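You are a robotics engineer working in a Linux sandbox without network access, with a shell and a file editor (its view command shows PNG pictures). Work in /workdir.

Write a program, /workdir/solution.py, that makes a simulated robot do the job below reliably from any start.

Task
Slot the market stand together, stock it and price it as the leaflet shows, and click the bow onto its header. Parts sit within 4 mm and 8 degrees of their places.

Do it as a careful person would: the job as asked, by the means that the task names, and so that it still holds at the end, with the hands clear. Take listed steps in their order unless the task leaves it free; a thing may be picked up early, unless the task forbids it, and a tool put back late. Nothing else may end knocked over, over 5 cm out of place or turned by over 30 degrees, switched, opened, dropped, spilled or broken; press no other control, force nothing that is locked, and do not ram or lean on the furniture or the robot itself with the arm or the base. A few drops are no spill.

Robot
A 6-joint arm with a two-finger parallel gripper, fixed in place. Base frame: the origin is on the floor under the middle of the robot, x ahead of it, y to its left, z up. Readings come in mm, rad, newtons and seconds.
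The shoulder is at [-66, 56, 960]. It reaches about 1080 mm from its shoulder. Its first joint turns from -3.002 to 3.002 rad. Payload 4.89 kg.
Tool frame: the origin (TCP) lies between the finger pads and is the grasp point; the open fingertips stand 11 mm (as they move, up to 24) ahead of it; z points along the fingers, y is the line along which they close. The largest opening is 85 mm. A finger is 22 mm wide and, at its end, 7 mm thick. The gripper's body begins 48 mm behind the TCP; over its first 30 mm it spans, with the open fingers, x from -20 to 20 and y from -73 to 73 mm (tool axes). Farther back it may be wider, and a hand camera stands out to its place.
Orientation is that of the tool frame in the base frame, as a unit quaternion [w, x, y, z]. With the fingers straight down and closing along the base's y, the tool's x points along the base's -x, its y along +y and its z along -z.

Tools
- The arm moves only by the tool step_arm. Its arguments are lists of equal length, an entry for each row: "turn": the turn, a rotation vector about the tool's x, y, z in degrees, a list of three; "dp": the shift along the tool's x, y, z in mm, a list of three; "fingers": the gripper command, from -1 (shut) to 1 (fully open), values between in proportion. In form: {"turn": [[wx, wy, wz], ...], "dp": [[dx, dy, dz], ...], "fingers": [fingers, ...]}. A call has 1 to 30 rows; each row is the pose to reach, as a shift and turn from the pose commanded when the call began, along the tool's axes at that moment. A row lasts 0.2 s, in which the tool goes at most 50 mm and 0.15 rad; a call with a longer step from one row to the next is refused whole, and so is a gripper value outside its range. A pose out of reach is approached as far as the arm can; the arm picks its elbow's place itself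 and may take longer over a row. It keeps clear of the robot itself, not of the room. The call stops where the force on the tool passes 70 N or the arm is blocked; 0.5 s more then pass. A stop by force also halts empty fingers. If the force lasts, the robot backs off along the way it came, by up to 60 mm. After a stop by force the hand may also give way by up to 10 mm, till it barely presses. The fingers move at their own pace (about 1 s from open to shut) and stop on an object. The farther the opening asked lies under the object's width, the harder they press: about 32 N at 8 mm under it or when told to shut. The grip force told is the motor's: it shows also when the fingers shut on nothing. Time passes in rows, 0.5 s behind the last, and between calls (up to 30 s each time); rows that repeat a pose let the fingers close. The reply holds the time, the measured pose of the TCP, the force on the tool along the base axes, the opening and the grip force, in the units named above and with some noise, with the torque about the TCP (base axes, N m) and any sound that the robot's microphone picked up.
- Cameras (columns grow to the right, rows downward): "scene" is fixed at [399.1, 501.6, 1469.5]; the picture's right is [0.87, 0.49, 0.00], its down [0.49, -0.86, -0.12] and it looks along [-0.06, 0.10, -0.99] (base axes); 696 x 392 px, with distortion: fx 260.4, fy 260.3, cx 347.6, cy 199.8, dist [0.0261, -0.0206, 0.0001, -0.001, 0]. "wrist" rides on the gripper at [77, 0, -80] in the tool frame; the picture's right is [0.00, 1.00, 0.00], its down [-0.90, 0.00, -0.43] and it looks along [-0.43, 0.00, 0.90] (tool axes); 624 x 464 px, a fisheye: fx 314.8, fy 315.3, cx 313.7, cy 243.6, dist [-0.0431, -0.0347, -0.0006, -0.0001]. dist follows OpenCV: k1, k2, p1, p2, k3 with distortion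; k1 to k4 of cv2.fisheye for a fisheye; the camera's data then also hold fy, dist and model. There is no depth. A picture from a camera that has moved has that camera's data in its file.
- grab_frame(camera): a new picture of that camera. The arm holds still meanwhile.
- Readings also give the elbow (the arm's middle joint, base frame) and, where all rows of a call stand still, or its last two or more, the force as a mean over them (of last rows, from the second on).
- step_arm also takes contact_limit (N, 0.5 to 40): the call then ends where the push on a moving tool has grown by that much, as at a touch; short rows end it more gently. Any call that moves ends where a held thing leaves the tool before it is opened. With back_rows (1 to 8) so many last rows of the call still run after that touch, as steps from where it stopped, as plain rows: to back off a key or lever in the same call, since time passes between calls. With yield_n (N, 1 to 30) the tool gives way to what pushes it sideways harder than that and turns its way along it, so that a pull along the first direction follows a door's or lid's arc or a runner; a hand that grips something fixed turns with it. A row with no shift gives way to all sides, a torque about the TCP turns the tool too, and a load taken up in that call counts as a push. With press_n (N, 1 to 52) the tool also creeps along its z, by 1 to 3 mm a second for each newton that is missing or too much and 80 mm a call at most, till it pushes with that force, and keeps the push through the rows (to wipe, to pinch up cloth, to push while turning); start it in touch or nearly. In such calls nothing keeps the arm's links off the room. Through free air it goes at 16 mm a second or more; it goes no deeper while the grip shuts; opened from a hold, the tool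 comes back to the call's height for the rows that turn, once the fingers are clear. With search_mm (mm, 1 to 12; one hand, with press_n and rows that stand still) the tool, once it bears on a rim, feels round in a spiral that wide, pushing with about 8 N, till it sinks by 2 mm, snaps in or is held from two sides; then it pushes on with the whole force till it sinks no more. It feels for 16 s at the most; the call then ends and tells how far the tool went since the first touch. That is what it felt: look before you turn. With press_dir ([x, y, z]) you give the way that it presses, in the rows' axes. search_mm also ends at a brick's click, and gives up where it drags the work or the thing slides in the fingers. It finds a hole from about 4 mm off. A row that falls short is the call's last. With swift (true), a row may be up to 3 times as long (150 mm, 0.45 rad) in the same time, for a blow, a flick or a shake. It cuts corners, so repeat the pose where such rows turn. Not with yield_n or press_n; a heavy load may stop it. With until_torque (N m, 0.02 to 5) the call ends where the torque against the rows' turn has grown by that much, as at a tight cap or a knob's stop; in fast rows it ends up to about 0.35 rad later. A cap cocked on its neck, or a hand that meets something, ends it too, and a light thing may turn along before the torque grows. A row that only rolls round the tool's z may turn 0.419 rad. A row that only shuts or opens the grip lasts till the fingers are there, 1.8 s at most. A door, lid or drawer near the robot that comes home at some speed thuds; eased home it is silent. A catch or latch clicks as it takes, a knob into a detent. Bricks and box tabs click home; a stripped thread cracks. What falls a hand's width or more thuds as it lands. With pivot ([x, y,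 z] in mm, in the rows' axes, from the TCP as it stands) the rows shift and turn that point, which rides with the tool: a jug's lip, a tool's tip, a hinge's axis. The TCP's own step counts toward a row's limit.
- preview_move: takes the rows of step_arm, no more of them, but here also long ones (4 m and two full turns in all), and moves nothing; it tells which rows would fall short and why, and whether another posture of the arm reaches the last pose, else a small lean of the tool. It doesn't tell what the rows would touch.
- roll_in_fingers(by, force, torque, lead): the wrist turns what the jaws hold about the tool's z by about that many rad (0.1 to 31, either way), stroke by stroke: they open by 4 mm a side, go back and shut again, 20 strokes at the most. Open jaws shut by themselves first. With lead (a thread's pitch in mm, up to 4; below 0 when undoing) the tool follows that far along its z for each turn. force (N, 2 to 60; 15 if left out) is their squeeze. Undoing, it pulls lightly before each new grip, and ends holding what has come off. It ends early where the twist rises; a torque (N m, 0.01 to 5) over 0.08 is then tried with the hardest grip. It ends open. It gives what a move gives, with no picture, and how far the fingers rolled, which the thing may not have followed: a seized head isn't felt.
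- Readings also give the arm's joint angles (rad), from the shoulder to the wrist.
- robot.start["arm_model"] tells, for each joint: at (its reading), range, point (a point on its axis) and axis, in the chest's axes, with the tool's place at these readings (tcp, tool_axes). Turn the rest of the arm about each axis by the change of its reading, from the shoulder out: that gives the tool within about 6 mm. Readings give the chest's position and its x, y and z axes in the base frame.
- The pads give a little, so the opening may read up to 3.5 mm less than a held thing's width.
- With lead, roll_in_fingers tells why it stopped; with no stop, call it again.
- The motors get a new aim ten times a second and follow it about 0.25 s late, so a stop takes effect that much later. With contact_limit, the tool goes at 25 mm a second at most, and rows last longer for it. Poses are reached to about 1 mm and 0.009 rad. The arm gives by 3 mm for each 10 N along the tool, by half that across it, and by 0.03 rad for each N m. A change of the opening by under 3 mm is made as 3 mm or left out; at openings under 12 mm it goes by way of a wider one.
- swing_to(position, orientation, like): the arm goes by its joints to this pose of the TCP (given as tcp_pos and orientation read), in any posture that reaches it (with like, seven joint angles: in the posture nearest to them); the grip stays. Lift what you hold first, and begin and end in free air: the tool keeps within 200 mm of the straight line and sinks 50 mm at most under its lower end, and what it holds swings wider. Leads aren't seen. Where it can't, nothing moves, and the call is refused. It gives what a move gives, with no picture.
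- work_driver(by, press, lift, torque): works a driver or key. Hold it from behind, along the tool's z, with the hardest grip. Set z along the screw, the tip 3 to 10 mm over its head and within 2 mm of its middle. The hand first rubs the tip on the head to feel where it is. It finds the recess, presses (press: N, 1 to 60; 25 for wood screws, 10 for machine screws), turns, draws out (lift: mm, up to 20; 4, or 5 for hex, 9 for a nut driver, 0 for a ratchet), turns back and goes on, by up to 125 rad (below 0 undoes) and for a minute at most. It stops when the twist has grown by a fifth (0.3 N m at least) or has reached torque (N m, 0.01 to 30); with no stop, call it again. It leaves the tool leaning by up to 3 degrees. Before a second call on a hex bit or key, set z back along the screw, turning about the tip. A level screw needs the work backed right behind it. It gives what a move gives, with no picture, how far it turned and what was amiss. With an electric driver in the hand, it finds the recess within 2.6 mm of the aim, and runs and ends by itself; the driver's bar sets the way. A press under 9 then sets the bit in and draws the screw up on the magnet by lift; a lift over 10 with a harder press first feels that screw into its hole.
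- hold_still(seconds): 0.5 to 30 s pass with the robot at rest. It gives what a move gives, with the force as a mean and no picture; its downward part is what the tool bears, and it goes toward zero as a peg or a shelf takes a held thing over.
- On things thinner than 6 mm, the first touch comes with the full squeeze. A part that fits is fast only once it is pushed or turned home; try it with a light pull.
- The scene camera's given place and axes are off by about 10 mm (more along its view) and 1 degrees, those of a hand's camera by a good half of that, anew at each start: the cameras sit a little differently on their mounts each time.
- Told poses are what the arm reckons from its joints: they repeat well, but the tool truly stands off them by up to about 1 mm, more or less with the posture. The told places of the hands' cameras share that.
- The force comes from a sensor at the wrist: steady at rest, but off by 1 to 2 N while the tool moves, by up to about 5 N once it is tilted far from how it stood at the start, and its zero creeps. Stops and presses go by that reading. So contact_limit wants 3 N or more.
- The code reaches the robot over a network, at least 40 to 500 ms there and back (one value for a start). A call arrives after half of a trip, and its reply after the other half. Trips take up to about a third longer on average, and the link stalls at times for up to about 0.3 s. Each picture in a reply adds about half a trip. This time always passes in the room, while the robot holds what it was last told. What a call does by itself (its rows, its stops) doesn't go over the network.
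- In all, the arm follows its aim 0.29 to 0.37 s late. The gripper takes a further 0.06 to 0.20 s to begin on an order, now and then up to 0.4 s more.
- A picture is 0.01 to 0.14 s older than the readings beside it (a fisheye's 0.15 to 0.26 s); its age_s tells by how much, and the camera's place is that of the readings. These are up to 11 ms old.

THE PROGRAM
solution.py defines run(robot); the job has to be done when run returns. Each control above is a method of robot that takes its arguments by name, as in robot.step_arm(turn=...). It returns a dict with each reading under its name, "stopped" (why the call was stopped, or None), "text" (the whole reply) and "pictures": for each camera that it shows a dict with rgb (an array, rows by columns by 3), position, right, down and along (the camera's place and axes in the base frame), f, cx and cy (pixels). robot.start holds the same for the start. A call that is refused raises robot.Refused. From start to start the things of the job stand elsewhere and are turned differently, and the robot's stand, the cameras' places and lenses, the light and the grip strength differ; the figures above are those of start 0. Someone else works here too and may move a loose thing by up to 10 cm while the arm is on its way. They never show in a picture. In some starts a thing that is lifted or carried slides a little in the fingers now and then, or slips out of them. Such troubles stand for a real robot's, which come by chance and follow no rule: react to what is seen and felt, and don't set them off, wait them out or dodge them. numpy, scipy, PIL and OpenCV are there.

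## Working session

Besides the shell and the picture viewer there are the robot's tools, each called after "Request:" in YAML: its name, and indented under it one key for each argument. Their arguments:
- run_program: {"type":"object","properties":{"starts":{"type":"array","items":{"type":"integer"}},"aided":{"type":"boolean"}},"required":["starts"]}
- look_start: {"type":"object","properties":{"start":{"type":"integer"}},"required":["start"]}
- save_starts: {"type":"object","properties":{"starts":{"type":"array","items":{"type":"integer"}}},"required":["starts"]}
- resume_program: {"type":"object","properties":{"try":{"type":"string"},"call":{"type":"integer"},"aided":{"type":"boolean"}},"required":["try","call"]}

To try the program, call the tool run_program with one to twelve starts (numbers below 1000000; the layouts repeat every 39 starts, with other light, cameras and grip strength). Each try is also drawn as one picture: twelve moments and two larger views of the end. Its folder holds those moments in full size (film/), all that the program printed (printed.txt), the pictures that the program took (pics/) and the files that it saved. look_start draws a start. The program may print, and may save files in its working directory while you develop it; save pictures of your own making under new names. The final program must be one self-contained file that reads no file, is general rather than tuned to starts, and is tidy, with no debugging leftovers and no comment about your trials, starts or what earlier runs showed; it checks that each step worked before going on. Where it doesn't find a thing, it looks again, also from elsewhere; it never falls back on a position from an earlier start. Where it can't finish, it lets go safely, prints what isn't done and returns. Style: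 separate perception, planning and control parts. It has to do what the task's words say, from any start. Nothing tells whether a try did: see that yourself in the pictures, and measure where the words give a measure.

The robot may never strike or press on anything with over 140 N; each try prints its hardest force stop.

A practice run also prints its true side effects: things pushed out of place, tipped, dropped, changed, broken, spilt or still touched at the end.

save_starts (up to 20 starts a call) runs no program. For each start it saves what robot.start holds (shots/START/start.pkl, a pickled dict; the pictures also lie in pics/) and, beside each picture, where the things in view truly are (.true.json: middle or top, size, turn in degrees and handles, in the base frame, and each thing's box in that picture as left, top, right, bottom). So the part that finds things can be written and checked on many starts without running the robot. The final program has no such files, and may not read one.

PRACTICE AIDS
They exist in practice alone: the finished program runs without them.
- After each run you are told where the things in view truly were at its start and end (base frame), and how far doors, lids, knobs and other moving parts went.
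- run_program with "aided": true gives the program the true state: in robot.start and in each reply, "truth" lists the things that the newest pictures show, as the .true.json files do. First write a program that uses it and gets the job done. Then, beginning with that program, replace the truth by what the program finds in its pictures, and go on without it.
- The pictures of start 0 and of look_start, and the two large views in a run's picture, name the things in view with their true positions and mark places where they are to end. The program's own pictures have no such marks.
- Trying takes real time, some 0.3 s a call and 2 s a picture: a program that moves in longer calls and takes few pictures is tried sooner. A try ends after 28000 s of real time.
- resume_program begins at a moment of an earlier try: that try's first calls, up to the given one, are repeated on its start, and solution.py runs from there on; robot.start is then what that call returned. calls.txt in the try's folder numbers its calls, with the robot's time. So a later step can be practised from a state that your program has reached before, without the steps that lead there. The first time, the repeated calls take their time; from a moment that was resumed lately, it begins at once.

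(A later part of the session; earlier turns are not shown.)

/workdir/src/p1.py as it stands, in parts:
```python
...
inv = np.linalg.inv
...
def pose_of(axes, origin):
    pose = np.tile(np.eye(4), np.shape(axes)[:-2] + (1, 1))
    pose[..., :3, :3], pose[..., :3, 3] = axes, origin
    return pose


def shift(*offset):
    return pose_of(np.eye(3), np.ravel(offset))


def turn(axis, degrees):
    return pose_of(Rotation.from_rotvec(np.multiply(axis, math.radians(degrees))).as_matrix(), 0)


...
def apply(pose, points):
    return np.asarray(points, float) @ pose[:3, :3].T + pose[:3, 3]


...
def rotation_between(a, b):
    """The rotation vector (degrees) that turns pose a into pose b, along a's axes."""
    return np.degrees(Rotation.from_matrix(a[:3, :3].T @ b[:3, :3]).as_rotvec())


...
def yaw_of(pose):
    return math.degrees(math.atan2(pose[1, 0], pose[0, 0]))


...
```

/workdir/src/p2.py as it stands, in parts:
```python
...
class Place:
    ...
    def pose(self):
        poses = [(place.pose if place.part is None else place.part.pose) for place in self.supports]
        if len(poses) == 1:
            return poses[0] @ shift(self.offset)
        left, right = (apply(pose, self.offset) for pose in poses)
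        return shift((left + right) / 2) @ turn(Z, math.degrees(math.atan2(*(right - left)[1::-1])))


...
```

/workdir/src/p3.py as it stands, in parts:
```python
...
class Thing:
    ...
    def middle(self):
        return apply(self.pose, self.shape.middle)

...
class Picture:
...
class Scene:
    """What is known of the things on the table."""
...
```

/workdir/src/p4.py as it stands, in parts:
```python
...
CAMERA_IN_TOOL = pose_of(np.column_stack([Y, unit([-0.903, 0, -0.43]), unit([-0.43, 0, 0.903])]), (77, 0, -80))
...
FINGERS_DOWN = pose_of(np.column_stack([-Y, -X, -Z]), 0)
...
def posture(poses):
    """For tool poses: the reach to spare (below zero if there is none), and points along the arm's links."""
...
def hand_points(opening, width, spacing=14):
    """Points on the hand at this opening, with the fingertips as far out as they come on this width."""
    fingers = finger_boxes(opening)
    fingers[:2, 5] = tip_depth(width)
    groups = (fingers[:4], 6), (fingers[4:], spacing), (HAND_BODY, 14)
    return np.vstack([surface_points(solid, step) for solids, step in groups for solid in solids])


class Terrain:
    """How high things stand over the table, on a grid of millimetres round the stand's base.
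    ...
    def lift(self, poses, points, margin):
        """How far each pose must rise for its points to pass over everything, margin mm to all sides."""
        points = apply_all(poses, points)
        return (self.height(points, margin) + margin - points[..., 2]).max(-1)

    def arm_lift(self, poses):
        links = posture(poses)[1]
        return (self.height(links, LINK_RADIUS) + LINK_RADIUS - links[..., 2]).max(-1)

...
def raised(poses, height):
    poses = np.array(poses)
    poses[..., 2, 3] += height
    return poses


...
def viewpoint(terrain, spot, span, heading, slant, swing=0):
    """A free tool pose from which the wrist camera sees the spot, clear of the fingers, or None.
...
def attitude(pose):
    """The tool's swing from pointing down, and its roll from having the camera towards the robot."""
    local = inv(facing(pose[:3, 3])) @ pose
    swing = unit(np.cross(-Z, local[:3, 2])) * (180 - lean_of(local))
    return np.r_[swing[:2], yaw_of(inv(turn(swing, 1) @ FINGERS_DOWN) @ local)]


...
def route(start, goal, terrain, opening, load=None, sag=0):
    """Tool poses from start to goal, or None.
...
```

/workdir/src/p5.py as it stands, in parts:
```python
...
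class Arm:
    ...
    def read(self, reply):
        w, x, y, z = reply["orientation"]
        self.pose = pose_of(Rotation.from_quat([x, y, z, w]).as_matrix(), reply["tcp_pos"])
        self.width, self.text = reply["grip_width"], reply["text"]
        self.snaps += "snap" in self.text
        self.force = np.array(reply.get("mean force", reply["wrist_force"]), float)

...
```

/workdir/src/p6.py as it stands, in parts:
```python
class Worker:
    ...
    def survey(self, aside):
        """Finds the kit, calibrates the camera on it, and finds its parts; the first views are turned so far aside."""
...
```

```bash
cd /workdir && sed -n 346,680p src/p3.py; cat runs/062_start200111/pics/005_wrist.json; ls dev; mkdir -p keep && cp -r runs/062_start200111/pics keep/200111_pics
```

```text
def jolts(shape, spreads):
    """Motions in a shape's frame about its middle, each axis moving its ends by so much."""
    half = shape.high - shape.middle
    scale = np.r_[1, 1, 1, np.degrees(1 / np.hypot(np.roll(half, 1), np.roll(half, 2)))]
    return shift(shape.middle) @ twist(spreads * scale) @ shift(-shape.middle)


def climb(shape, poses, score, spreads):
    """Improves each of the poses by random steps of these spreads."""
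    random = np.random.default_rng(0)
    for spread in spreads:
        trials = poses[:, None] @ jolts(shape, np.vstack([np.zeros(6), spread * random.standard_normal((11, 6))]))
        poses = trials[np.arange(len(poses)), score(trials).argmax(1)]
    return poses


def colour_guesses(shape, pictures, maps, ground):
    """The level poses, apart from each other, in which the shape lies best within the evidence for it."""
    lift = (shape.high - shape.low).min() / 2
    promise = lookup(pictures, maps, ground[:, None] + np.outer((0.5, 1, 1.5), lift * Z)).sum(1)
    poses = np.array([shift(spot) for spot in ground[np.argsort(-promise)[:400]]]) @ rests(shape)[:, None]
    scores = [lookup(pictures, maps, apply_all(some, shape.spots[:40])) @ np.where(shape.coloured[:40], 1, -1)
              for some in poses]
    return distinct(shape, np.vstack(poses), np.concatenate(scores), 10 if shape is BOW else 5, 22)


def landings(shape, last, terrain, count=4000):
    """Poses in which a shape that fell from a pose might come to rest on the terrain."""
    random = np.random.default_rng(0)
    attitudes = np.array([shift(-shape.middle), *rests(shape, 360)])
    poses = (shift(apply(last, shape.middle)) @ turn(Z, yaw_of(last))
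             @ twist(random.standard_normal((count, 6)) * (45, 35, 0, 0, 0, 18)) @ random.choice(attitudes, count))

    def resting(trials):
        return raised(trials, terrain.lift(trials, shape.spots, 0))

    return resting(climb(shape, poses, lambda trials: -resting(trials)[..., 2, :] @ np.r_[shape.middle, 1],
                         np.outer((25, 15, 10, 6), (0, 0, 0, 1, 1, 1))))


def edge_guesses(shape, pictures, maps, poses):
    """Climbs from many rough poses to the few in which the shape lies best on edges and within its colour."""
    samples = shape.edges[::1 + len(shape.edges) // 90]

    def votes(trials):
        total = lookup(pictures, maps, apply_all(trials, shape.spots[:30])).mean(-1) / 3 if maps else 0
        for picture, field in zip(pictures, fields):
            points = apply_all(trials, samples[:, :3])
            along = unit(picture.project(apply_all(trials, samples[:, :3] + samples[:, 3:6])) - picture.project(points))
            total -= ((along @ (1, -1j)) ** 2 * lookup([picture], [field], points)).real.mean(-1)
        return total

    for blur, count, gap, spreads in ((3, 250, 8, (8, 6, 5, 4, 3)), (1.5, 80, 6, (4, 3, 3, 2, 2, 1.5, 1.5, 1))):
        fields = [ndimage.gaussian_filter(edge_field(picture.image), blur) for picture in pictures]
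        poses = climb(shape, distinct(shape, poses, votes(poses), count, gap), votes, spreads)
    return distinct(shape, poses, votes(poses), 10, 8)


class Hunt:
    """Tries poses for a thing; keeps the one that explains the pictures best, and the share of its outline found."""

    def __init__(self, thing, pictures, things, searching=True):
        self.thing, self.pictures, self.things = thing, pictures, things
        self.others = [other for other in things if other is not thing]
        self.maps = [evidence(picture, thing.colour, self.others, searching) for picture in pictures if thing.colour]
        self.merit, self.support, self.pose = 0, 0.0, thing.pose

    def attempt(self, poses, spread=None, favour=1.0):
        thing = self.thing
        for thing.pose in poses:
            support = fit([thing], self.pictures, self.things, thing.play if spread is None else spread)
            if self.maps:
                explained = sum(image[silhouette(picture, thing.pose, thing.shape.hulls)].sum()
                                for picture, image in zip(self.pictures, self.maps))
            else:
                spots = apply(thing.pose, thing.shape.spots)
                explained = max(picture.shows(spots, self.others).mean() for picture in self.pictures) > 0.6
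            merit = favour * support * max(explained, 0) ** 0.7
            if merit > self.merit:
                self.merit, self.support, self.pose = merit, support, thing.pose
        thing.pose = self.pose

    def hop(self):
        """Tries all sorts of slants near the best pose so far."""
        random, shape = np.random.default_rng(0), self.thing.shape
        for tip in (12, 9, 6, 4):
            steps = jolts(shape, random.standard_normal((10, 6)) * (3, 3, 3, tip, tip, tip))
            flips = np.array([turn(Z, 180 * (shape is BOW and k % 2)) for k in range(10)])
            self.attempt(self.pose @ flips @ steps, FALLEN_PLAY)


class Scene:
    """What is known of the things on the table."""

    def __init__(self):
        self.camera = Camera()
        self.base, self.tray, self.leaflet = Thing("base", BASE), Thing("tray", TRAY), Thing("leaflet", LEAFLET)
        self.places = leaflet_places(self.base)
        self.parts = [Thing(place.name, place.shape, place.colour) for place in self.places]
        self.things = [self.base, self.tray, self.leaflet] + self.parts

    @property
    def stand(self):
        return [self.base] + [place.part for place in self.places if place.part]

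    def loose(self, *shapes):
        """The parts that are not yet in the stand, of these shapes and in their order."""
        return [part for shape in shapes for part in self.parts if part.shape is shape and part not in self.stand]

    def racks(self, shape):
        """The tray's places for this shape that no other part takes up."""
        poses = [self.tray.pose @ rack for rack in RACKS.get(shape, ())]
        return [pose for pose in poses
                if all(part.pose is None or distance(part.pose, pose) > 12 for part in self.parts)]

    def sockets(self, shape):
        """The free places in the stand that a shape fits into."""
        return [place.pose for place in self.places
                if (place.shape is shape or place.shape.walls and shape.walls) and place.part is None
                and all(support.part for support in place.supports)]

    def find_base_and_tray(self, pictures, frame):
        """Sets both, with what the tray's racks may hold and a leaflet close behind; returns whether they show."""
        yaws = range(-45, 46, 2)
        [(score, base)] = find_outline(BASE, pictures, frame @ shift(0, 0, 18), yaws, 1)
        trays = [found for found in find_outline(TRAY, pictures, frame @ shift(0, 0, 16), yaws, 3)
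                 if distance(found[1], base) > 250]
        note('base/tray', score, [t[0] for t in trays])  #DEV
        if score < 0.28 or not trays or trays[0][0] < 0.2:
            return False
        self.base.pose, self.tray.pose = base, at_height(trays[0][1], TABLE)
        self.leaflet.pose = base @ shift(-215, 125, 0)
        for part in self.loose(SIDE, STRIP, HEADER):
            part.pose = None
            part.pose = self.racks(part.shape)[0]
        return True

    def find_leaflet(self, pictures):
        """Places the leaflet, which the arm must keep clear of; unless it shows, it is taken to be close."""
        trials = [(0.4, self.leaflet.pose)]
        for back, yaw in itertools.product((125, 150, 175), (0, -4, 4)):
            self.leaflet.pose = self.base.pose @ turn(Z, yaw) @ shift(-215, back, 0)
            trials.append((fit([self.leaflet], pictures, self.things, (12, 10, 0, 0, 0, 2)), self.leaflet.pose))
        self.leaflet.pose = max(trials, key=lambda trial: trial[0])[1]
        note('leaflet', max(t[0] for t in trials), show(self.leaflet.pose, self.base.pose), self.camera.white)  #DEV

    def shelf_guesses(self, pictures):
        """Where the pictures suggest a level shelf, at the heights of the shelves' rails, the base and the table."""
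        yaws = [yaw + flip for yaw in range(-44, 45, 2) for flip in (0, 180)]
        return [pose for height in (30, 14)
                for _, pose in find_outline(SHELF, pictures, at_height(self.base.pose, TABLE + height), yaws, 5)]

    def find_shelves(self, pictures):
        """Looks for the shelves that have no pose yet."""
        lost = [part for part in self.loose(SHELF) if part.pose is None]
        for pose in self.shelf_guesses(pictures) if lost else ():
            if lost and all(t.pose is None or distance(t.pose, pose) > 40 for t in self.loose(SHELF)):
                lost[0].pose = pose
                if fit(lost[:1], pictures, self.things, (5, 5, 0, 0, 0, 2)) > 0.45:
                    lost.pop(0)
                else:
                    lost[0].pose = None

    def confirm(self, thing, pictures, scale=1.0):
        """Refines the pose of a thing at rest; if the pictures don't show it there, it is left as it was."""
        before = thing.pose
        support = fit([thing], pictures, self.things, scale * thing.play)
        colour = coverage(thing, pictures, self.things) if thing.colour else None
        note('  confirm', thing.name, '%.2f' % support, colour and round(colour, 2), show(thing.pose, before))  #DEV
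        if support > 0.25 and (colour is None or colour > (0.18 if support > 0.45 else 0.3)):
            return True
        thing.pose = before
        return False

    def find_in_racks(self, part, pictures):
        """Tries the free racks for a part, first those where most of its colour shows."""
        part.pose, trials = None, []
        for part.pose in self.racks(part.shape):
            trials.append((part.colour and coverage(part, pictures, self.things) or 0, part.pose))
        for _, part.pose in sorted(trials, key=lambda trial: -trial[0]):
            if self.confirm(part, pictures):
                return True
        part.pose = None
        return False

    def mistaken(self, hunt):
        """Whether what was found fits a missing good of the same colour better; if so, that is taken to be there."""
        part = hunt.thing
        for twin in self.loose(FIZZER, CANDLE, LOTION) if part.shape.walls else ():
            if twin is not part and twin.colour == part.colour and twin.pose is None:
                rival = Hunt(twin, hunt.pictures, hunt.others)
                rival.attempt([part.pose])
                note('  twin', part.name, '%.2f' % hunt.support, twin.name, '%.2f' % rival.support)  #DEV
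                if rival.support > max(hunt.support, 0.4):
                    return True
                twin.pose = None
        return False

    def search(self, part, pictures, terrain, centre, reach, last=None):
        """Looks for a part round a centre, and at any slant if it fell from a last pose; returns whether it shows."""
        shape, racked = part.shape, self.find_in_racks(part, pictures)
        if racked and last is None and shape is not BOW:
            return True
        hunt, guesses = Hunt(part, pictures, self.things), []
        hunt.attempt([part.pose] * racked + self.sockets(shape), favour=1.2)
        if hunt.maps and (shape is BOW or not racked):
            guesses = colour_guesses(shape, pictures, hunt.maps, terrain.ground(centre, reach))
            hunt.attempt([pose for pose in guesses if lean_of(pose) < 1], favour=1.2)
            hunt.attempt([pose for pose in guesses if lean_of(pose) > 1], FALLEN_PLAY)
        elif shape is SHELF:
            guesses = self.shelf_guesses(pictures)
        if last is not None:
            hunt.attempt([last], FALLEN_PLAY)
            if not shape.small:
                rough = np.array([last, *guesses, *landings(shape, last, terrain)])
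                hunt.attempt(edge_guesses(shape, pictures, hunt.maps, rough), (4, 4, 4, 5, 3, 2))
            elif 0 < hunt.support < 0.6:
                hunt.hop()
        if hunt.support and shape is CARD and lean_of(part.pose) > 45:
            part.pose = price_upright(part.pose, pictures)
            hunt.support = fit([part], pictures, self.things, part.play)
        if hunt.support and self.mistaken(hunt):
            return self.search(part, pictures, terrain, centre, reach, last)
        colour = hunt.support and part.colour and coverage(part, pictures, self.things) or 0
        note('  search', part.name, '%.2f %.2f' % (hunt.support, colour), hunt.support and show(part.pose, self.tray.pose))  #DEV
        if (hunt.support < 0.3 or colour < 0.35) if part.colour else hunt.support < 0.55:
            part.pose = None
        elif shape.walls and lean_of(part.pose) < 0.1:
            part.pose = pose_of(self.tray.pose[:3, :3], part.pose[:3, 3])
        elif shape in (STRIP, HEADER, CARD) and last is not None and part.pose[:3, 0] @ last[:3, 0] < 0:
            part.pose = part.pose @ turn(Z, 180)
        return part.pose is not None

    def fit_in_hand(self, part, picture, opening):
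        """Measures how a part has slid and swung between the pads; returns the share of its outline found.

        A pose far from the expected one has to fit clearly better to be believed, and boards don't slide upwards.
        """
        shape = clip_shape(17.6 * opening / 78) if part.shape is BOW else part.shape
        others, bite = [t for t in self.things if t is not part], picture.hand @ shift(0, 0, tip_depth(opening) - 9)
        swing, trials = 3 if part.shape.small else 0.7, []
        for slide, scale, doubt in ((0, 1, 0), (0, 3, 0.12), (8, 1.7, 0.18), (16, 1.7, 0.18)):
            if not slide or trials[0][0] < 0.42:
                seen = Thing(part.name, shape, part.colour, shift(-slide * Z) @ part.pose)
                spread = (1.5 * scale, 0.4, 2 * scale, 0.4, swing * scale, 0.4)
                support = fit([seen], [picture], others + [seen], spread, bite)
                risen = not shape.small and seen.middle[2] > part.middle[2] + 2.5
                trials.append((0 if risen else support, doubt, seen.pose))
        support, _, pose = max(trials, key=lambda trial: trial[0] - trial[1])
        note('  in hand %.2f' % support, show(inv(bite) @ pose @ inv(part.pose) @ bite), *['%.2f' % t[0] for t in trials])  #DEV
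        part.pose = pose if support > 0.25 else part.pose
        return support

    def audit(self, pictures, held=None):
        """Marks the goods whose colour is gone from where they stood; returns whether there are any."""
        for part in self.parts:
            if part.shape.walls and part.pose is not None and part is not held:
                colour = coverage(part, pictures, self.things)
                if colour is not None and colour < 0.2:
                    note('SET astray', part.name, colour)  #DEV
                    self.lose(part)
        return any(part.astray for part in self.parts)

    def lose(self, part):
        part.astray = True
        for place in self.places:
            place.part = None if place.part is part else place.part

    @property
    def tray_load(self):
        """The tray and the loose parts on it."""
        return [self.tray] + [part for part in self.loose(*PLAY) if part.pose is not None
                              and (np.abs(apply(inv(self.tray.pose), part.middle)[:2]) < TRAY.high[:2] + 5).all()]

    def before_tray(self, reach):
        """The loose parts on the table that the tray would sweep along if it were pulled so far."""
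        swept = np.array(box(TRAY.low[0] - 5, TRAY.high[0] + 5, TRAY.low[1] - reach, TRAY.low[1], -5, 20))
        return [part for part in self.loose(*PLAY) if part.pose is not None and part not in self.tray_load
                and inside(apply(inv(self.tray.pose) @ part.pose, part.shape.skin), swept[None]).any()]

    def follow(self, group, pictures, reach):
        """Follows the tray or the base, with what it holds, if it has clearly moved; returns whether it shows."""
        starts, trials = [thing.pose for thing in group], []

        def carry(pose):
            for thing, start in zip(group, starts):
                thing.pose = pose @ inv(starts[0]) @ start

        for x, y in ((0, 0), *itertools.product(range(-reach, reach + 1, 30), repeat=2)):
            if not trials or trials[0][0] < 0.42:
                carry(starts[0] @ shift(x, y, 0))
                spread = (12, 12, 0, 0, 0, 3) if trials else (2, 2, 0, 0, 0, 0.5)
                trials.append((fit(group[:1], pictures, self.things, spread) - 0.08 * bool(trials), group[0].pose))
        support, pose = max(trials, key=lambda trial: trial[0])
        note('  follow', group[0].name, '%.2f %.2f' % (trials[0][0], support), show(pose, starts[0]))  #DEV
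        carry(pose if support > 0.35 and (distance(pose, starts[0]) > 4 or angle(pose, starts[0]) > 2) else starts[0])
        return support > 0.35

    def track_stand(self, pictures, scale=1.0):
        """Refines the stand's pose; returns the share of its outline found."""
        return fit(self.stand, pictures, self.things, scale * np.array((1.5, 1.5, 0, 0, 0, 0.4)))

    def misfit(self, part, place, pictures):
        """How far a part is from its place, as a share of what can be put down to its play and to the measurement.

        None if the pictures don't show it near there.
        """
        small, hunt = part.shape.small, Hunt(part, pictures, self.things, searching=False)
        if part.shape is CARD:
            hunt.attempt([place.pose @ turn(X, lean) for lean in (0, 8, -8)], (1.5, 0.6, 0.4, 5, 0.5, 2), favour=1.3)
            if hunt.support < 0.6:
                hunt.hop()
        else:
            hunt.attempt([part.pose], (2, 2, 2, 3, 3, 3) if small else (2, 2, 3, 2, 2, 1), favour=1.3)
        support = hunt.support
        colour = coverage(part, pictures, self.things) if part.colour else None
        note('  misfit', part.name, '%.2f' % support, colour and round(colour, 2), show(part.pose, place.pose))  #DEV
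        if support < 0.25 or (colour is not None and colour < (0.18 if support > 0.45 else 0.3)):
            return None
        off = inv(place.pose) @ part.pose
        turned = lean_of(off) if part.shape.walls else min(angle(off, turn(Z, yaw)) for yaw in (0, 180))
        shifted = np.linalg.norm(apply(off, part.shape.middle) - part.shape.middle)
        _, swayed, risen = np.abs(apply(off, part.shape.skin) - part.shape.skin).max(0)
        if part.shape is CARD:
            return max(shifted / 5, turned / 6, swayed / 4.6)
        return max(shifted / 5, turned / 10) if small else max(shifted / 3.4, turned / 7, risen / 4)


{"position": [83.8, 604.0, 1282.7], "right": [-0.9901, 0.1405, 0.0011], "down": [0.1277, 0.8968, 0.4235], "along": [0.0584, 0.4195, -0.9058], "f": 314.8, "cx": 313.7, "cy": 243.6, "fy": 315.3, "dist": [-0.0431, -0.0347, -0.0006, -0.0001], "model": "fisheye", "age_s": 0.182}balls.npy
balls.py
bowsdf.npy
cal0.py
cams.pkl
carve.py
cols.pkl
crop.py
dims.py
e1.py
e2.py
e3.py
e4.py
e5.py
ed.py
ends.py
filmends.py
final.sh
lay.py
lib0.py
lib1.py
m16.npy
measure.py
mk.sh
mm.py
mont.py
mount16.npy
n1.py
pm.py
reach.py
rec.py
sum.py
t1.py
t10.py
t11.py
t12.py
t13.py
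t14.py
t15.py
t16.py
t17.py
t18.py
t19.py
t2.py
t20.py
t21.py
t22.py
t23.py
t24.py
t25.py
t26.py
t27.py
t28.py
t29.py
t3.py
t30.py
t31.py
t32.py
t33.py
t34.py
t35.py
t36.py
t37.py
t38.py
t39.py
t4.py
t40.py
t41.py
t42.py
t43.py
t5.py
t50.py
t6.py
t60.py
t61.py
t62.py
t63.py
t7.py
t8.py
t9.py
track.py
tray16.npy
tv.py
vw.py
x1.py
x_card.py
x_card2.py
x_card3.py
x_side.py
```

```bash
cd /workdir && cat > dev/lib2.py <<'EOF'
"""Offline replay of the survey from a run's pics/ folder (or its dev pickles)."""
import glob, json, sys, pickle, time, numpy as np
from PIL import Image
exec(''.join(open(f).read() for f in sorted(glob.glob('/workdir/src/p[1-9].py'))))
np.set_printoptions(suppress=True, precision=1, linewidth=200)
QUIET=False
def note(*a):
    if not QUIET: print(*a)
def show(T, ref=np.eye(4)):
    D = inv(ref) @ T; return '%s %s' % (D[:3, 3].round(1), rotation_between(np.eye(4), D).round(1))
def load(f):
    d=json.load(open(f[:-4]+'.json')); d={k:(np.array(v) if isinstance(v,list) else v) for k,v in d.items()}
    d['rgb']=np.array(Image.open(f).convert('RGB')); return d
def pic(d, camera, opening=85):
    u,_,v=np.linalg.svd(np.column_stack([d['right'],d['down'],d['along']]))
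    return Picture(d,camera,pose_of(u@v,d['position'])@inv(CAMERA_IN_TOOL),opening)
class Offline(Worker):
    def __init__(s, datas, scene_pic):
        s.scene=Scene(); s.held=None; s.datas=list(datas); s.pics=[]
        s.robot=type('R',(),dict(start={'pictures':{'scene':scene_pic}}))
        s.arm=type('A',(),dict(aim=shift(130,480,1090)@FINGERS_DOWN,opening=85,width=85,follow=lambda *a,**k:None))()
    def go(s,*a,**k): return False
    def travel(s,*a,**k): pass
    def look(s):
        s.pics.append(pic(s.datas.pop(0),s.scene.camera)); return s.pics[-1]
EOF
cat > dev/u1.py <<'EOF'
exec(open('/workdir/dev/lib2.py').read())
D=sys.argv[1]
fs=sorted(glob.glob(D+'/*_wrist.png'))[1:13]
w=Offline(map(load,fs),load(D+'/000_scene.png'))
_cal=calibrate
def calibrate(*a):
    s=_cal(*a); print('calibrate',round(s,3),show(a[0].mount),[ (m.name,m.middle.round(1),round(yaw_of(m.pose),1)) for m in a[2]]); return s
try: w.survey(0); print('ok')
except Setback as e: print('SETBACK',e)
EOF
python3 dev/u1.py keep/200111_pics 2>&1 | tail -40 | cut -c1-400
python3 -c "
from PIL import Image; import glob
fs=sorted(glob.glob('keep/200111_pics/*_wrist.png'))[1:13]
M=Image.new('RGB',(4*416,3*310))
for i,f in enumerate(fs): M.paste(Image.open(f).resize((416,310)),(i%4*416,i//4*310))
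M.save('/tmp/s200111.png')"
```

```text
base/tray 0.3792793 [np.float32(0.24801196), np.float32(0.18512917)]
calibrate 0.483 [ 0.  -4.8  9.1] [-0.2 -0.1 -0.2] [('base', array([314.1, 662.1, 769. ]), -38.9), ('tray', array([545.4, 469.8, 773. ]), -30.8)]
calibrate 0.4827607274055481 [ 0.  -4.8  9.1] [-0.2 -0.1 -0.2]
calibrate 0.842 [ 0.2 -3.8  9.1] [-0.1 -0.1 -0.1] [('base', array([314.2, 662.3, 769. ]), -38.9), ('front shelf', array([ 50.9, 821.8, 783. ]), -45.0), ('middle shelf', array([111.1, 881.9, 783. ]), -45.0), ('back shelf', array([171.1, 942. , 783. ]), -45.0)]
calibrate 0.841515839099884 [ 0.2 -3.8  9.1] [-0.1 -0.1 -0.1] 3
leaflet 0.5667374134063721 [-188.1  162.9    0. ] [ 0.   0.  -6.1] [1.2 1.  0.9]
  follow tray 0.22 0.22 [0. 0. 0.] [0.  0.  0.1]
SETBACK the tray was not found
```

View /tmp/s200111.png

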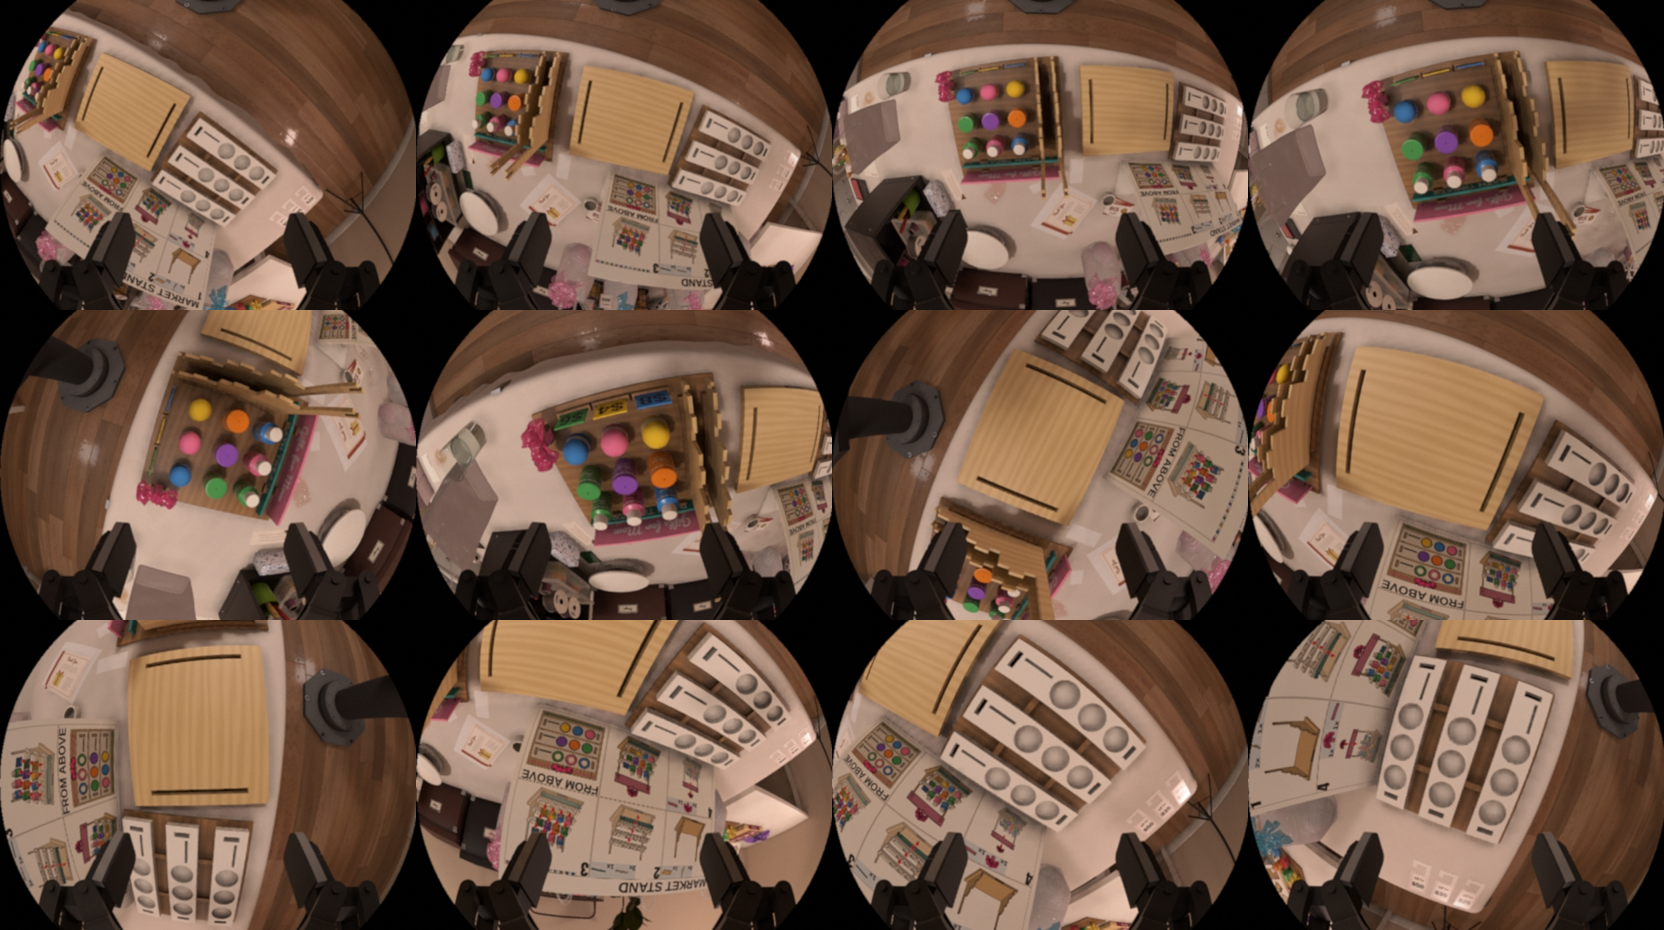

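```bash
cd /workdir && ls runs/062_start200398/pics | grep png | tail -22 | tr '\n' ' '; tail -75 runs/062_start200398/calls.txt | awk '{printf "%s:%s:%s ",$1,$2,substr($4,1,1)}'; mkdir -p keep/200398_pics; cp runs/062_start200398/pics/* keep/200398_pics/; du -sh keep
python3 -c "
from PIL import Image; import glob
fs=sorted(glob.glob('keep/200398_pics/*_wrist.png'),key=lambda f:int(f.split('/')[-1].split('_')[0]))[-12:]
M=Image.new('RGB',(4*416,3*310))
for i,f in enumerate(fs): M.paste(Image.open(f).crop((104,77,520,387)).rotate(180),(i%4*416,i//4*310))
M.save('/tmp/s200398.png')"
```

```text
896_wrist.png 900_wrist.png 904_wrist.png 909_wrist.png 925_wrist.png 935_wrist.png 937_wrist.png 939_wrist.png 941_wrist.png 944_wrist.png 946_wrist.png 948_wrist.png 950_wrist.png 952_wrist.png 954_wrist.png 956_wrist.png 958_wrist.png 960_wrist.png 962_wrist.png 964_wrist.png 966_wrist.png 968_wrist.png 835:1059.1:s 836:1059.9:s 837:1060.8:s 838:1060.8:g 839:1062.4:s 840:1067.3:s 841:1068.1:s 842:1068.2:g 843:1069.2:s 844:1071.4:s 845:1072.3:s 846:1072.3:g 847:1074.0:s 848:1074.8:s 849:1076.1:s 850:1077.0:s 851:1077.0:g 852:1078.5:s 853:1080.0:s 854:1081.5:s 855:1083.0:s 856:1084.4:s 857:1085.9:s 858:1087.4:s 859:1088.9:s 860:1090.3:s 861:1091.8:s 862:1093.3:s 863:1094.5:s 864:1095.8:s 865:1096.7:s 866:1097.6:s 867:1097.6:g 868:1099.2:s 869:1100.1:s 870:1101.0:s 871:1102.7:s 872:1103.8:s 873:1105.3:s 874:1107.0:s 875:1108.3:s 876:1109.3:s 877:1109.3:g 878:1110.7:s 879:1110.8:g 880:1111.8:s 881:1111.8:g 882:1112.9:s 883:1112.9:g 884:1118.2:s 885:1118.2:g 886:1120.0:s 887:1120.0:g 888:1121.0:s 889:1121.1:g 890:1124.4:s 891:1124.4:g 892:1125.5:s 893:1125.5:g 894:1126.6:s 895:1126.6:g 896:1129.2:s 897:1129.3:g 898:1130.3:s 899:1130.4:g 900:1131.4:s 901:1131.5:g 902:1132.6:s 903:1132.7:g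 904:1136.7:s 905:1136.7:g 906:1137.8:s 907:1138.1:g 908:1139.1:s 909:1139.2:g 56M	keep
```

View /tmp/s200398.png

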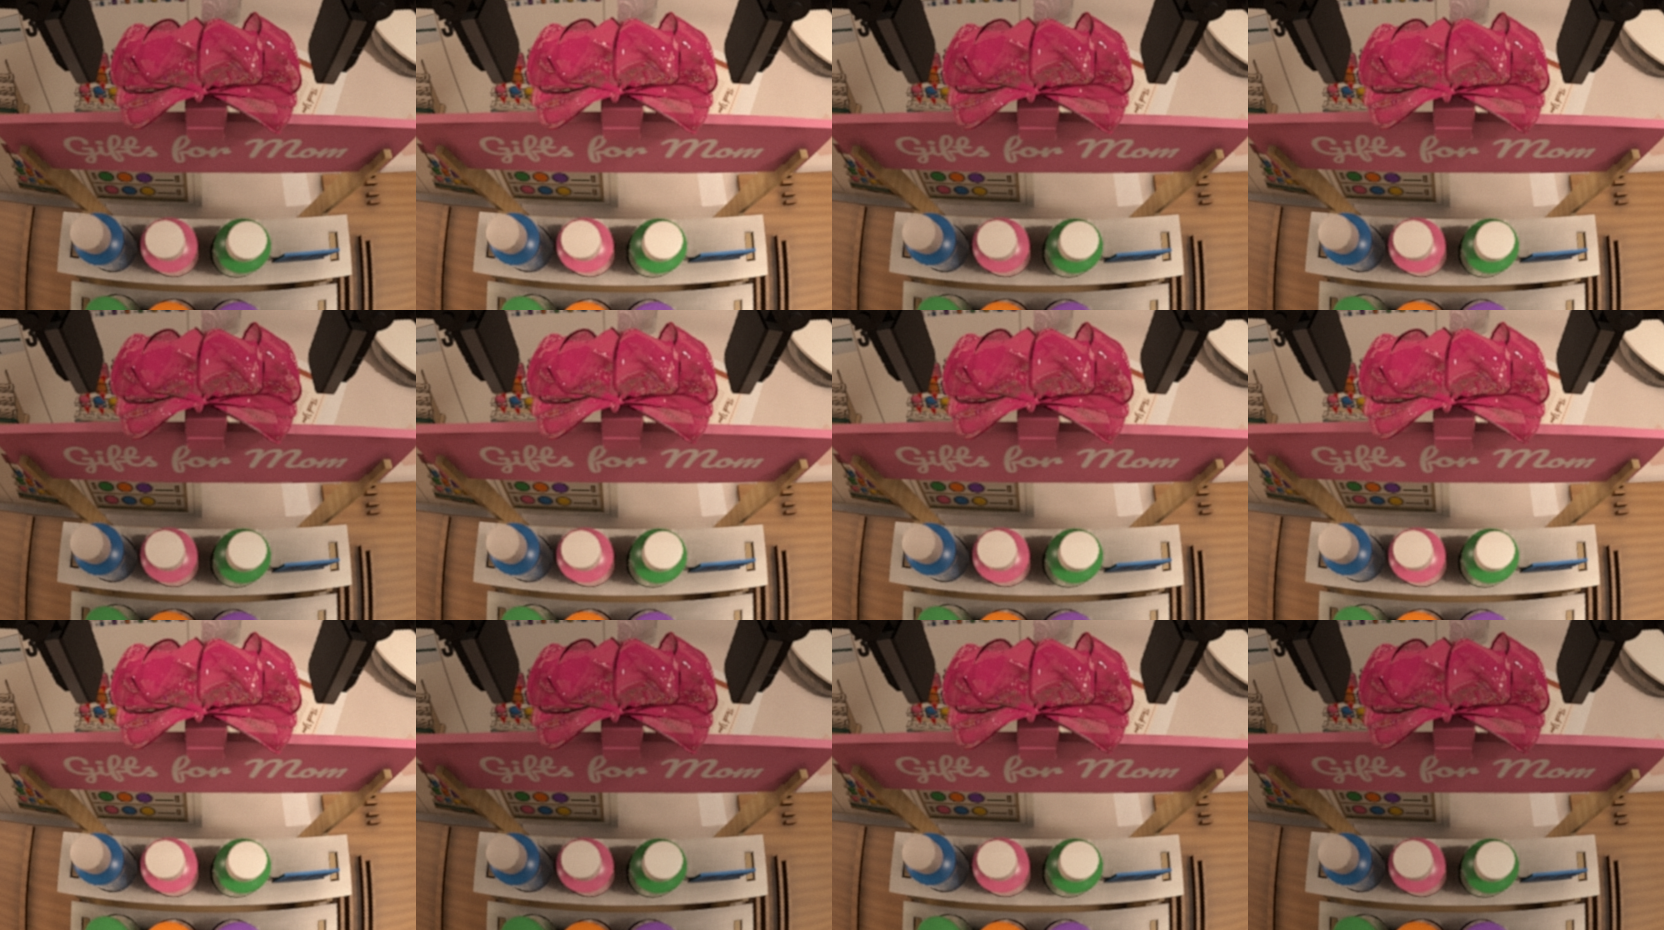

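```bash
cd /workdir && cat > dev/u2.py <<'EOF'
exec(open('/workdir/dev/lib2.py').read())
sc=Scene(); sc.base.pose=shift(398,661,760)@turn(Z,-45); sc.tray.pose=shift(635,466,760)@turn(Z,-45)
sc.leaflet.pose=sc.base.pose@shift(-215,150,0)
for pl,p in zip(sc.places,sc.parts): p.pose=pl.pose; pl.part=p
fs=sorted(glob.glob('keep/200398_pics/*_wrist.png'),key=lambda f:int(f.split('/')[-1].split('_')[0]))
T=Terrain(sc.base,sc.tray,sc.things)
for f in fs[-19:-15]+fs[-1:]:
    h=pic(load(f),sc.camera).hand; print(f[-13:],show(h,sc.base.pose),'spare',posture(h)[0].round(1),'att',attitude(h),'lift',T.lift(h,hand_points(85,85),12).round(1), T.arm_lift(h).round(1))
for dz in range(0,80,10): print(dz,posture(raised(h,dz))[0].round(1), 'back', posture(h@shift(0,0,-dz))[0].round(1), T.lift(h@shift(0,0,-dz),hand_points(85,85),0).round(1),T.lift(h@shift(0,0,-dz),hand_points(85,85),12).round(1))
spot=apply(sc.base.pose,(0,0,110))
for v in [(spot, 300, -50, 20), (spot, 300, 40, 30), (spot, 300, 0, 50)]:
    g=viewpoint(T,*v); r=route(h,g,T,85); print(show(g,sc.base.pose), None if r is None else len(r))
EOF
python3 dev/u2.py
```

```text
909_wrist.png [428.2 -82.9  80. ] [  0.6 175.5   0.1] spare 205.5 att [ 1.6 -4.2 70.4] lift -48.5 -163.5
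925_wrist.png [  0.9 102.5 331.8] [-125.3  125.2    4.8] spare 16.0 att [ 4.1 -0.7 12.2] lift 6.9 -118.9
935_wrist.png [ -0.3 105.1 309.8] [-126.5  125.3    2.5] spare 15.4 att [ 2.4 -0.8 11.8] lift 29.0 -97.2
937_wrist.png [ -0.3 105.1 309.8] [-126.5  125.3    2.5] spare 15.4 att [ 2.4 -0.8 11.8] lift 29.0 -97.2
968_wrist.png [ -0.3 105.1 309.8] [-126.5  125.3    2.5] spare 15.4 att [ 2.4 -0.8 11.8] lift 29.0 -97.2
0 15.4 back 15.4 -33.6 29.0
10 11.0 back 11.4 -43.6 19.0
20 6.6 back 7.3 -53.6 9.0
30 2.0 back 3.1 -63.6 -1.0
40 -2.7 back -1.2 -73.6 -11.0
50 -7.5 back -5.6 -83.5 -21.0
60 -12.3 back -10.1 -93.5 -31.0
70 -17.3 back -14.7 -103.5 -41.0
[ 48.3 -26.4 311.8] [  79.8 -150.   -18.4] None
[-17.1 -72.3 305.5] [-150.6   52.8    2. ] None
[  29.2 -117.5  280.6] [-121.6   95.1   37.8] None
```

```bash
cd /workdir && cat dev/ed.py; grep -n "DEV" src/p6.py | cut -c1-150; sed -n 50,90p dev/rec.py | cut -c1-220; cat dev/mk.sh; grep -h "base/tray" runs/0[456]*/log.txt | sed 's/np.float32//g' | awk '{print substr($2,1,4), substr($3,3,4), substr($4,2,4)}' | sort -k2 | head -8; grep -h -m1 "follow tray" runs/0[456]*/log.txt | sort -k3 | head -8
```

```text
def sub(f,a,b,n=1):
    f='/workdir/src/%s.py'%f; s=open(f).read(); assert s.count(a)>=1,(f,a); open(f,'w').write(s.replace(a,b) if n==0 else s.replace(a,b,n))
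def between(f,a,b,new):
    f='/workdir/src/%s.py'%f; s=open(f).read(); i=s.index(a); j=len(s) if b is None else s.index(b,i); open(f,'w').write(s[:i]+new+s[j:])
28:            note('DROP', part.name, show(part.pose, self.scene.base.pose))  #DEV
128:        note('calibrate', support, show(scene.camera.mount))  #DEV
138:        note('calibrate', support, show(scene.camera.mount), len(shelves))  #DEV
187:        note('MOVE', part.name, 'cost %.1f' % plan.cost, apply(plan.grip, [0, 0, tip_depth(plan.width)]).round(), plan.lean, plan.opening, attitud
221:        note('  gripped', part.name, arm.width, show(arm.pose, grasp))  #DEV
240:            note('  brink', show(start, goal))  #DEV
273:            note('  tip', out, show(arm.pose, astride(edge, out, 3, 48)), arm.force)  #DEV
337:            before = place.pose  #DEV
342:            note('  place moved', show(place.pose, before))  #DEV
362:            note('  seat', attempt, 'left %.1f' % left, self.arm.force)  #DEV
368:                    note('    wiggle %.1f' % left, self.arm.force)  #DEV
371:                note('    firm %.1f' % left, self.arm.force)  #DEV
389:            note('  seat', attempt, 'left %.1f' % left, self.arm.force)  #DEV
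395:                note('    wiggle %.1f' % left, self.arm.force)  #DEV
403:                    note('    firm %.1f' % (self.arm.pose[2, 3] - spot[2, 3]), self.arm.force, 'click', x, tip)  #DEV
414:        note('PULL', handle.name, way, 'cost %.1f' % plan.cost)  #DEV
422:        before = group[0].pose  #DEV
426:        note('  pulled', support, show(group[0].pose, poses[0]), show(group[0].pose, before))  #DEV
506:        note('STRAIGHTEN', card.name, 'lean %.1f' % lean, opening, attitude(pose).round())  #DEV
545:            note('MOVE', part.name, 'TIP')  #DEV
568:            note('SET', reasons[-1])  #DEV
621:        note('SET not done', name, reason)  #DEV
_init, _fill, _survey = Worker.__init__, Worker.fill, Worker.survey
def _winit(w, robot):
    _init(w, robot); robot.worker = w
def _wfill(w, place):
    if not _re.search(globals().get('_ONLY', ''), place.name): return 'skipped'
    _pickle.dump(_state(w), open('s%04d.pkl' % w.robot.k, 'wb')); note('FILL', place.name, 'after call', w.robot.k)
    return _fill(w, place)
def _wsurvey(w, *a):
    if '_STATE' in globals(): _restore(w, _pickle.loads(_b64.b64decode(_STATE)))
    else: _survey(w, *a)
Worker.__init__, Worker.fill, Worker.survey = _winit, _wfill, _wsurvey
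_review = Worker.review
def _wreview(w):
    if '_ONLY' not in globals(): note('final review'); _review(w)
Worker.review = _wreview
_run = run
def run(robot):
    import time, traceback
    t0 = time.process_time(); r = _Recorder(robot)
    try: _run(r)
    except Exception: note(traceback.format_exc()); print(traceback.format_exc()[-500:])
    if r.worker: _pickle.dump(_state(r.worker), open('s%04d.pkl' % r.k, 'wb'))
    print('calls', r.k, 'pics', r.n, 'cpu', round(time.process_time() - t0), 'time', r.last['time'])
if '_ONLY' in globals():
    _build = Worker.build
    Worker.build = lambda w: {k: v for k, v in _build(w).items() if _re.search(_ONLY, k)}
#!/bin/bash
# dev build: sources + optional experiment + recorder.  STATE=runs/X/sNNNN.pkl resumes, ONLY=regex limits places
cd /workdir; { cat src/p[1-9].py $@
[ -n "$STATE" ] && python - <<PY
import base64,pickle,re
d=pickle.load(open("$STATE",'rb')); d=d.get('state',d)
print("\n_STATE = %r\n_CALL0 = %d"%(base64.b64encode(pickle.dumps(d)).decode(), int("${CALL:-0}") or int(re.findall(r'(\d+)\.pkl',"$STATE")[0])))
PY
[ -n "$ONLY" ] && echo -e "\n_ONLY = '$ONLY'"
[ -n "$DROP" ] && echo -e "\n_DROP = '$DROP'\n_MAXDROP = ${MAXDROP:-99}"
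cat dev/rec.py; } > solution.py; python -c "import ast;ast.parse(open('solution.py').read())"
0.50 0.22 0.17
0.37 0.23 0.15
0.45 0.23 0.16
0.51 0.23 0.16
0.34 0.23 0.17
0.36 0.23 0.17
0.41 0.24 0.16
0.50 0.24 0.16
  follow tray 0.34 0.48 [19.9  1.5  0. ] [ 0.   0.  -1.6]
  follow tray 0.37 0.44 [0.9 8.5 0. ] [ 0.   0.  -0.2]
  follow tray 0.43 0.43 [3.7 0.3 0. ] [0.  0.  0.7]
  follow tray 0.49 0.49 [ 0.3 -0.  -0. ] [ 0.  0. -0.]
  follow tray 0.49 0.49 [ 0.5 -0.1  0. ] [ 0.  0. -0.]
  follow tray 0.50 0.50 [ 0.1 -0.1 -0. ] [ 0.  0. -0.]
  follow tray 0.51 0.51 [ 0.3  0.  -0. ] [ 0.  0. -0.]
  follow tray 0.51 0.51 [0.2 0.3 0. ] [ 0.  0. -0.]
```

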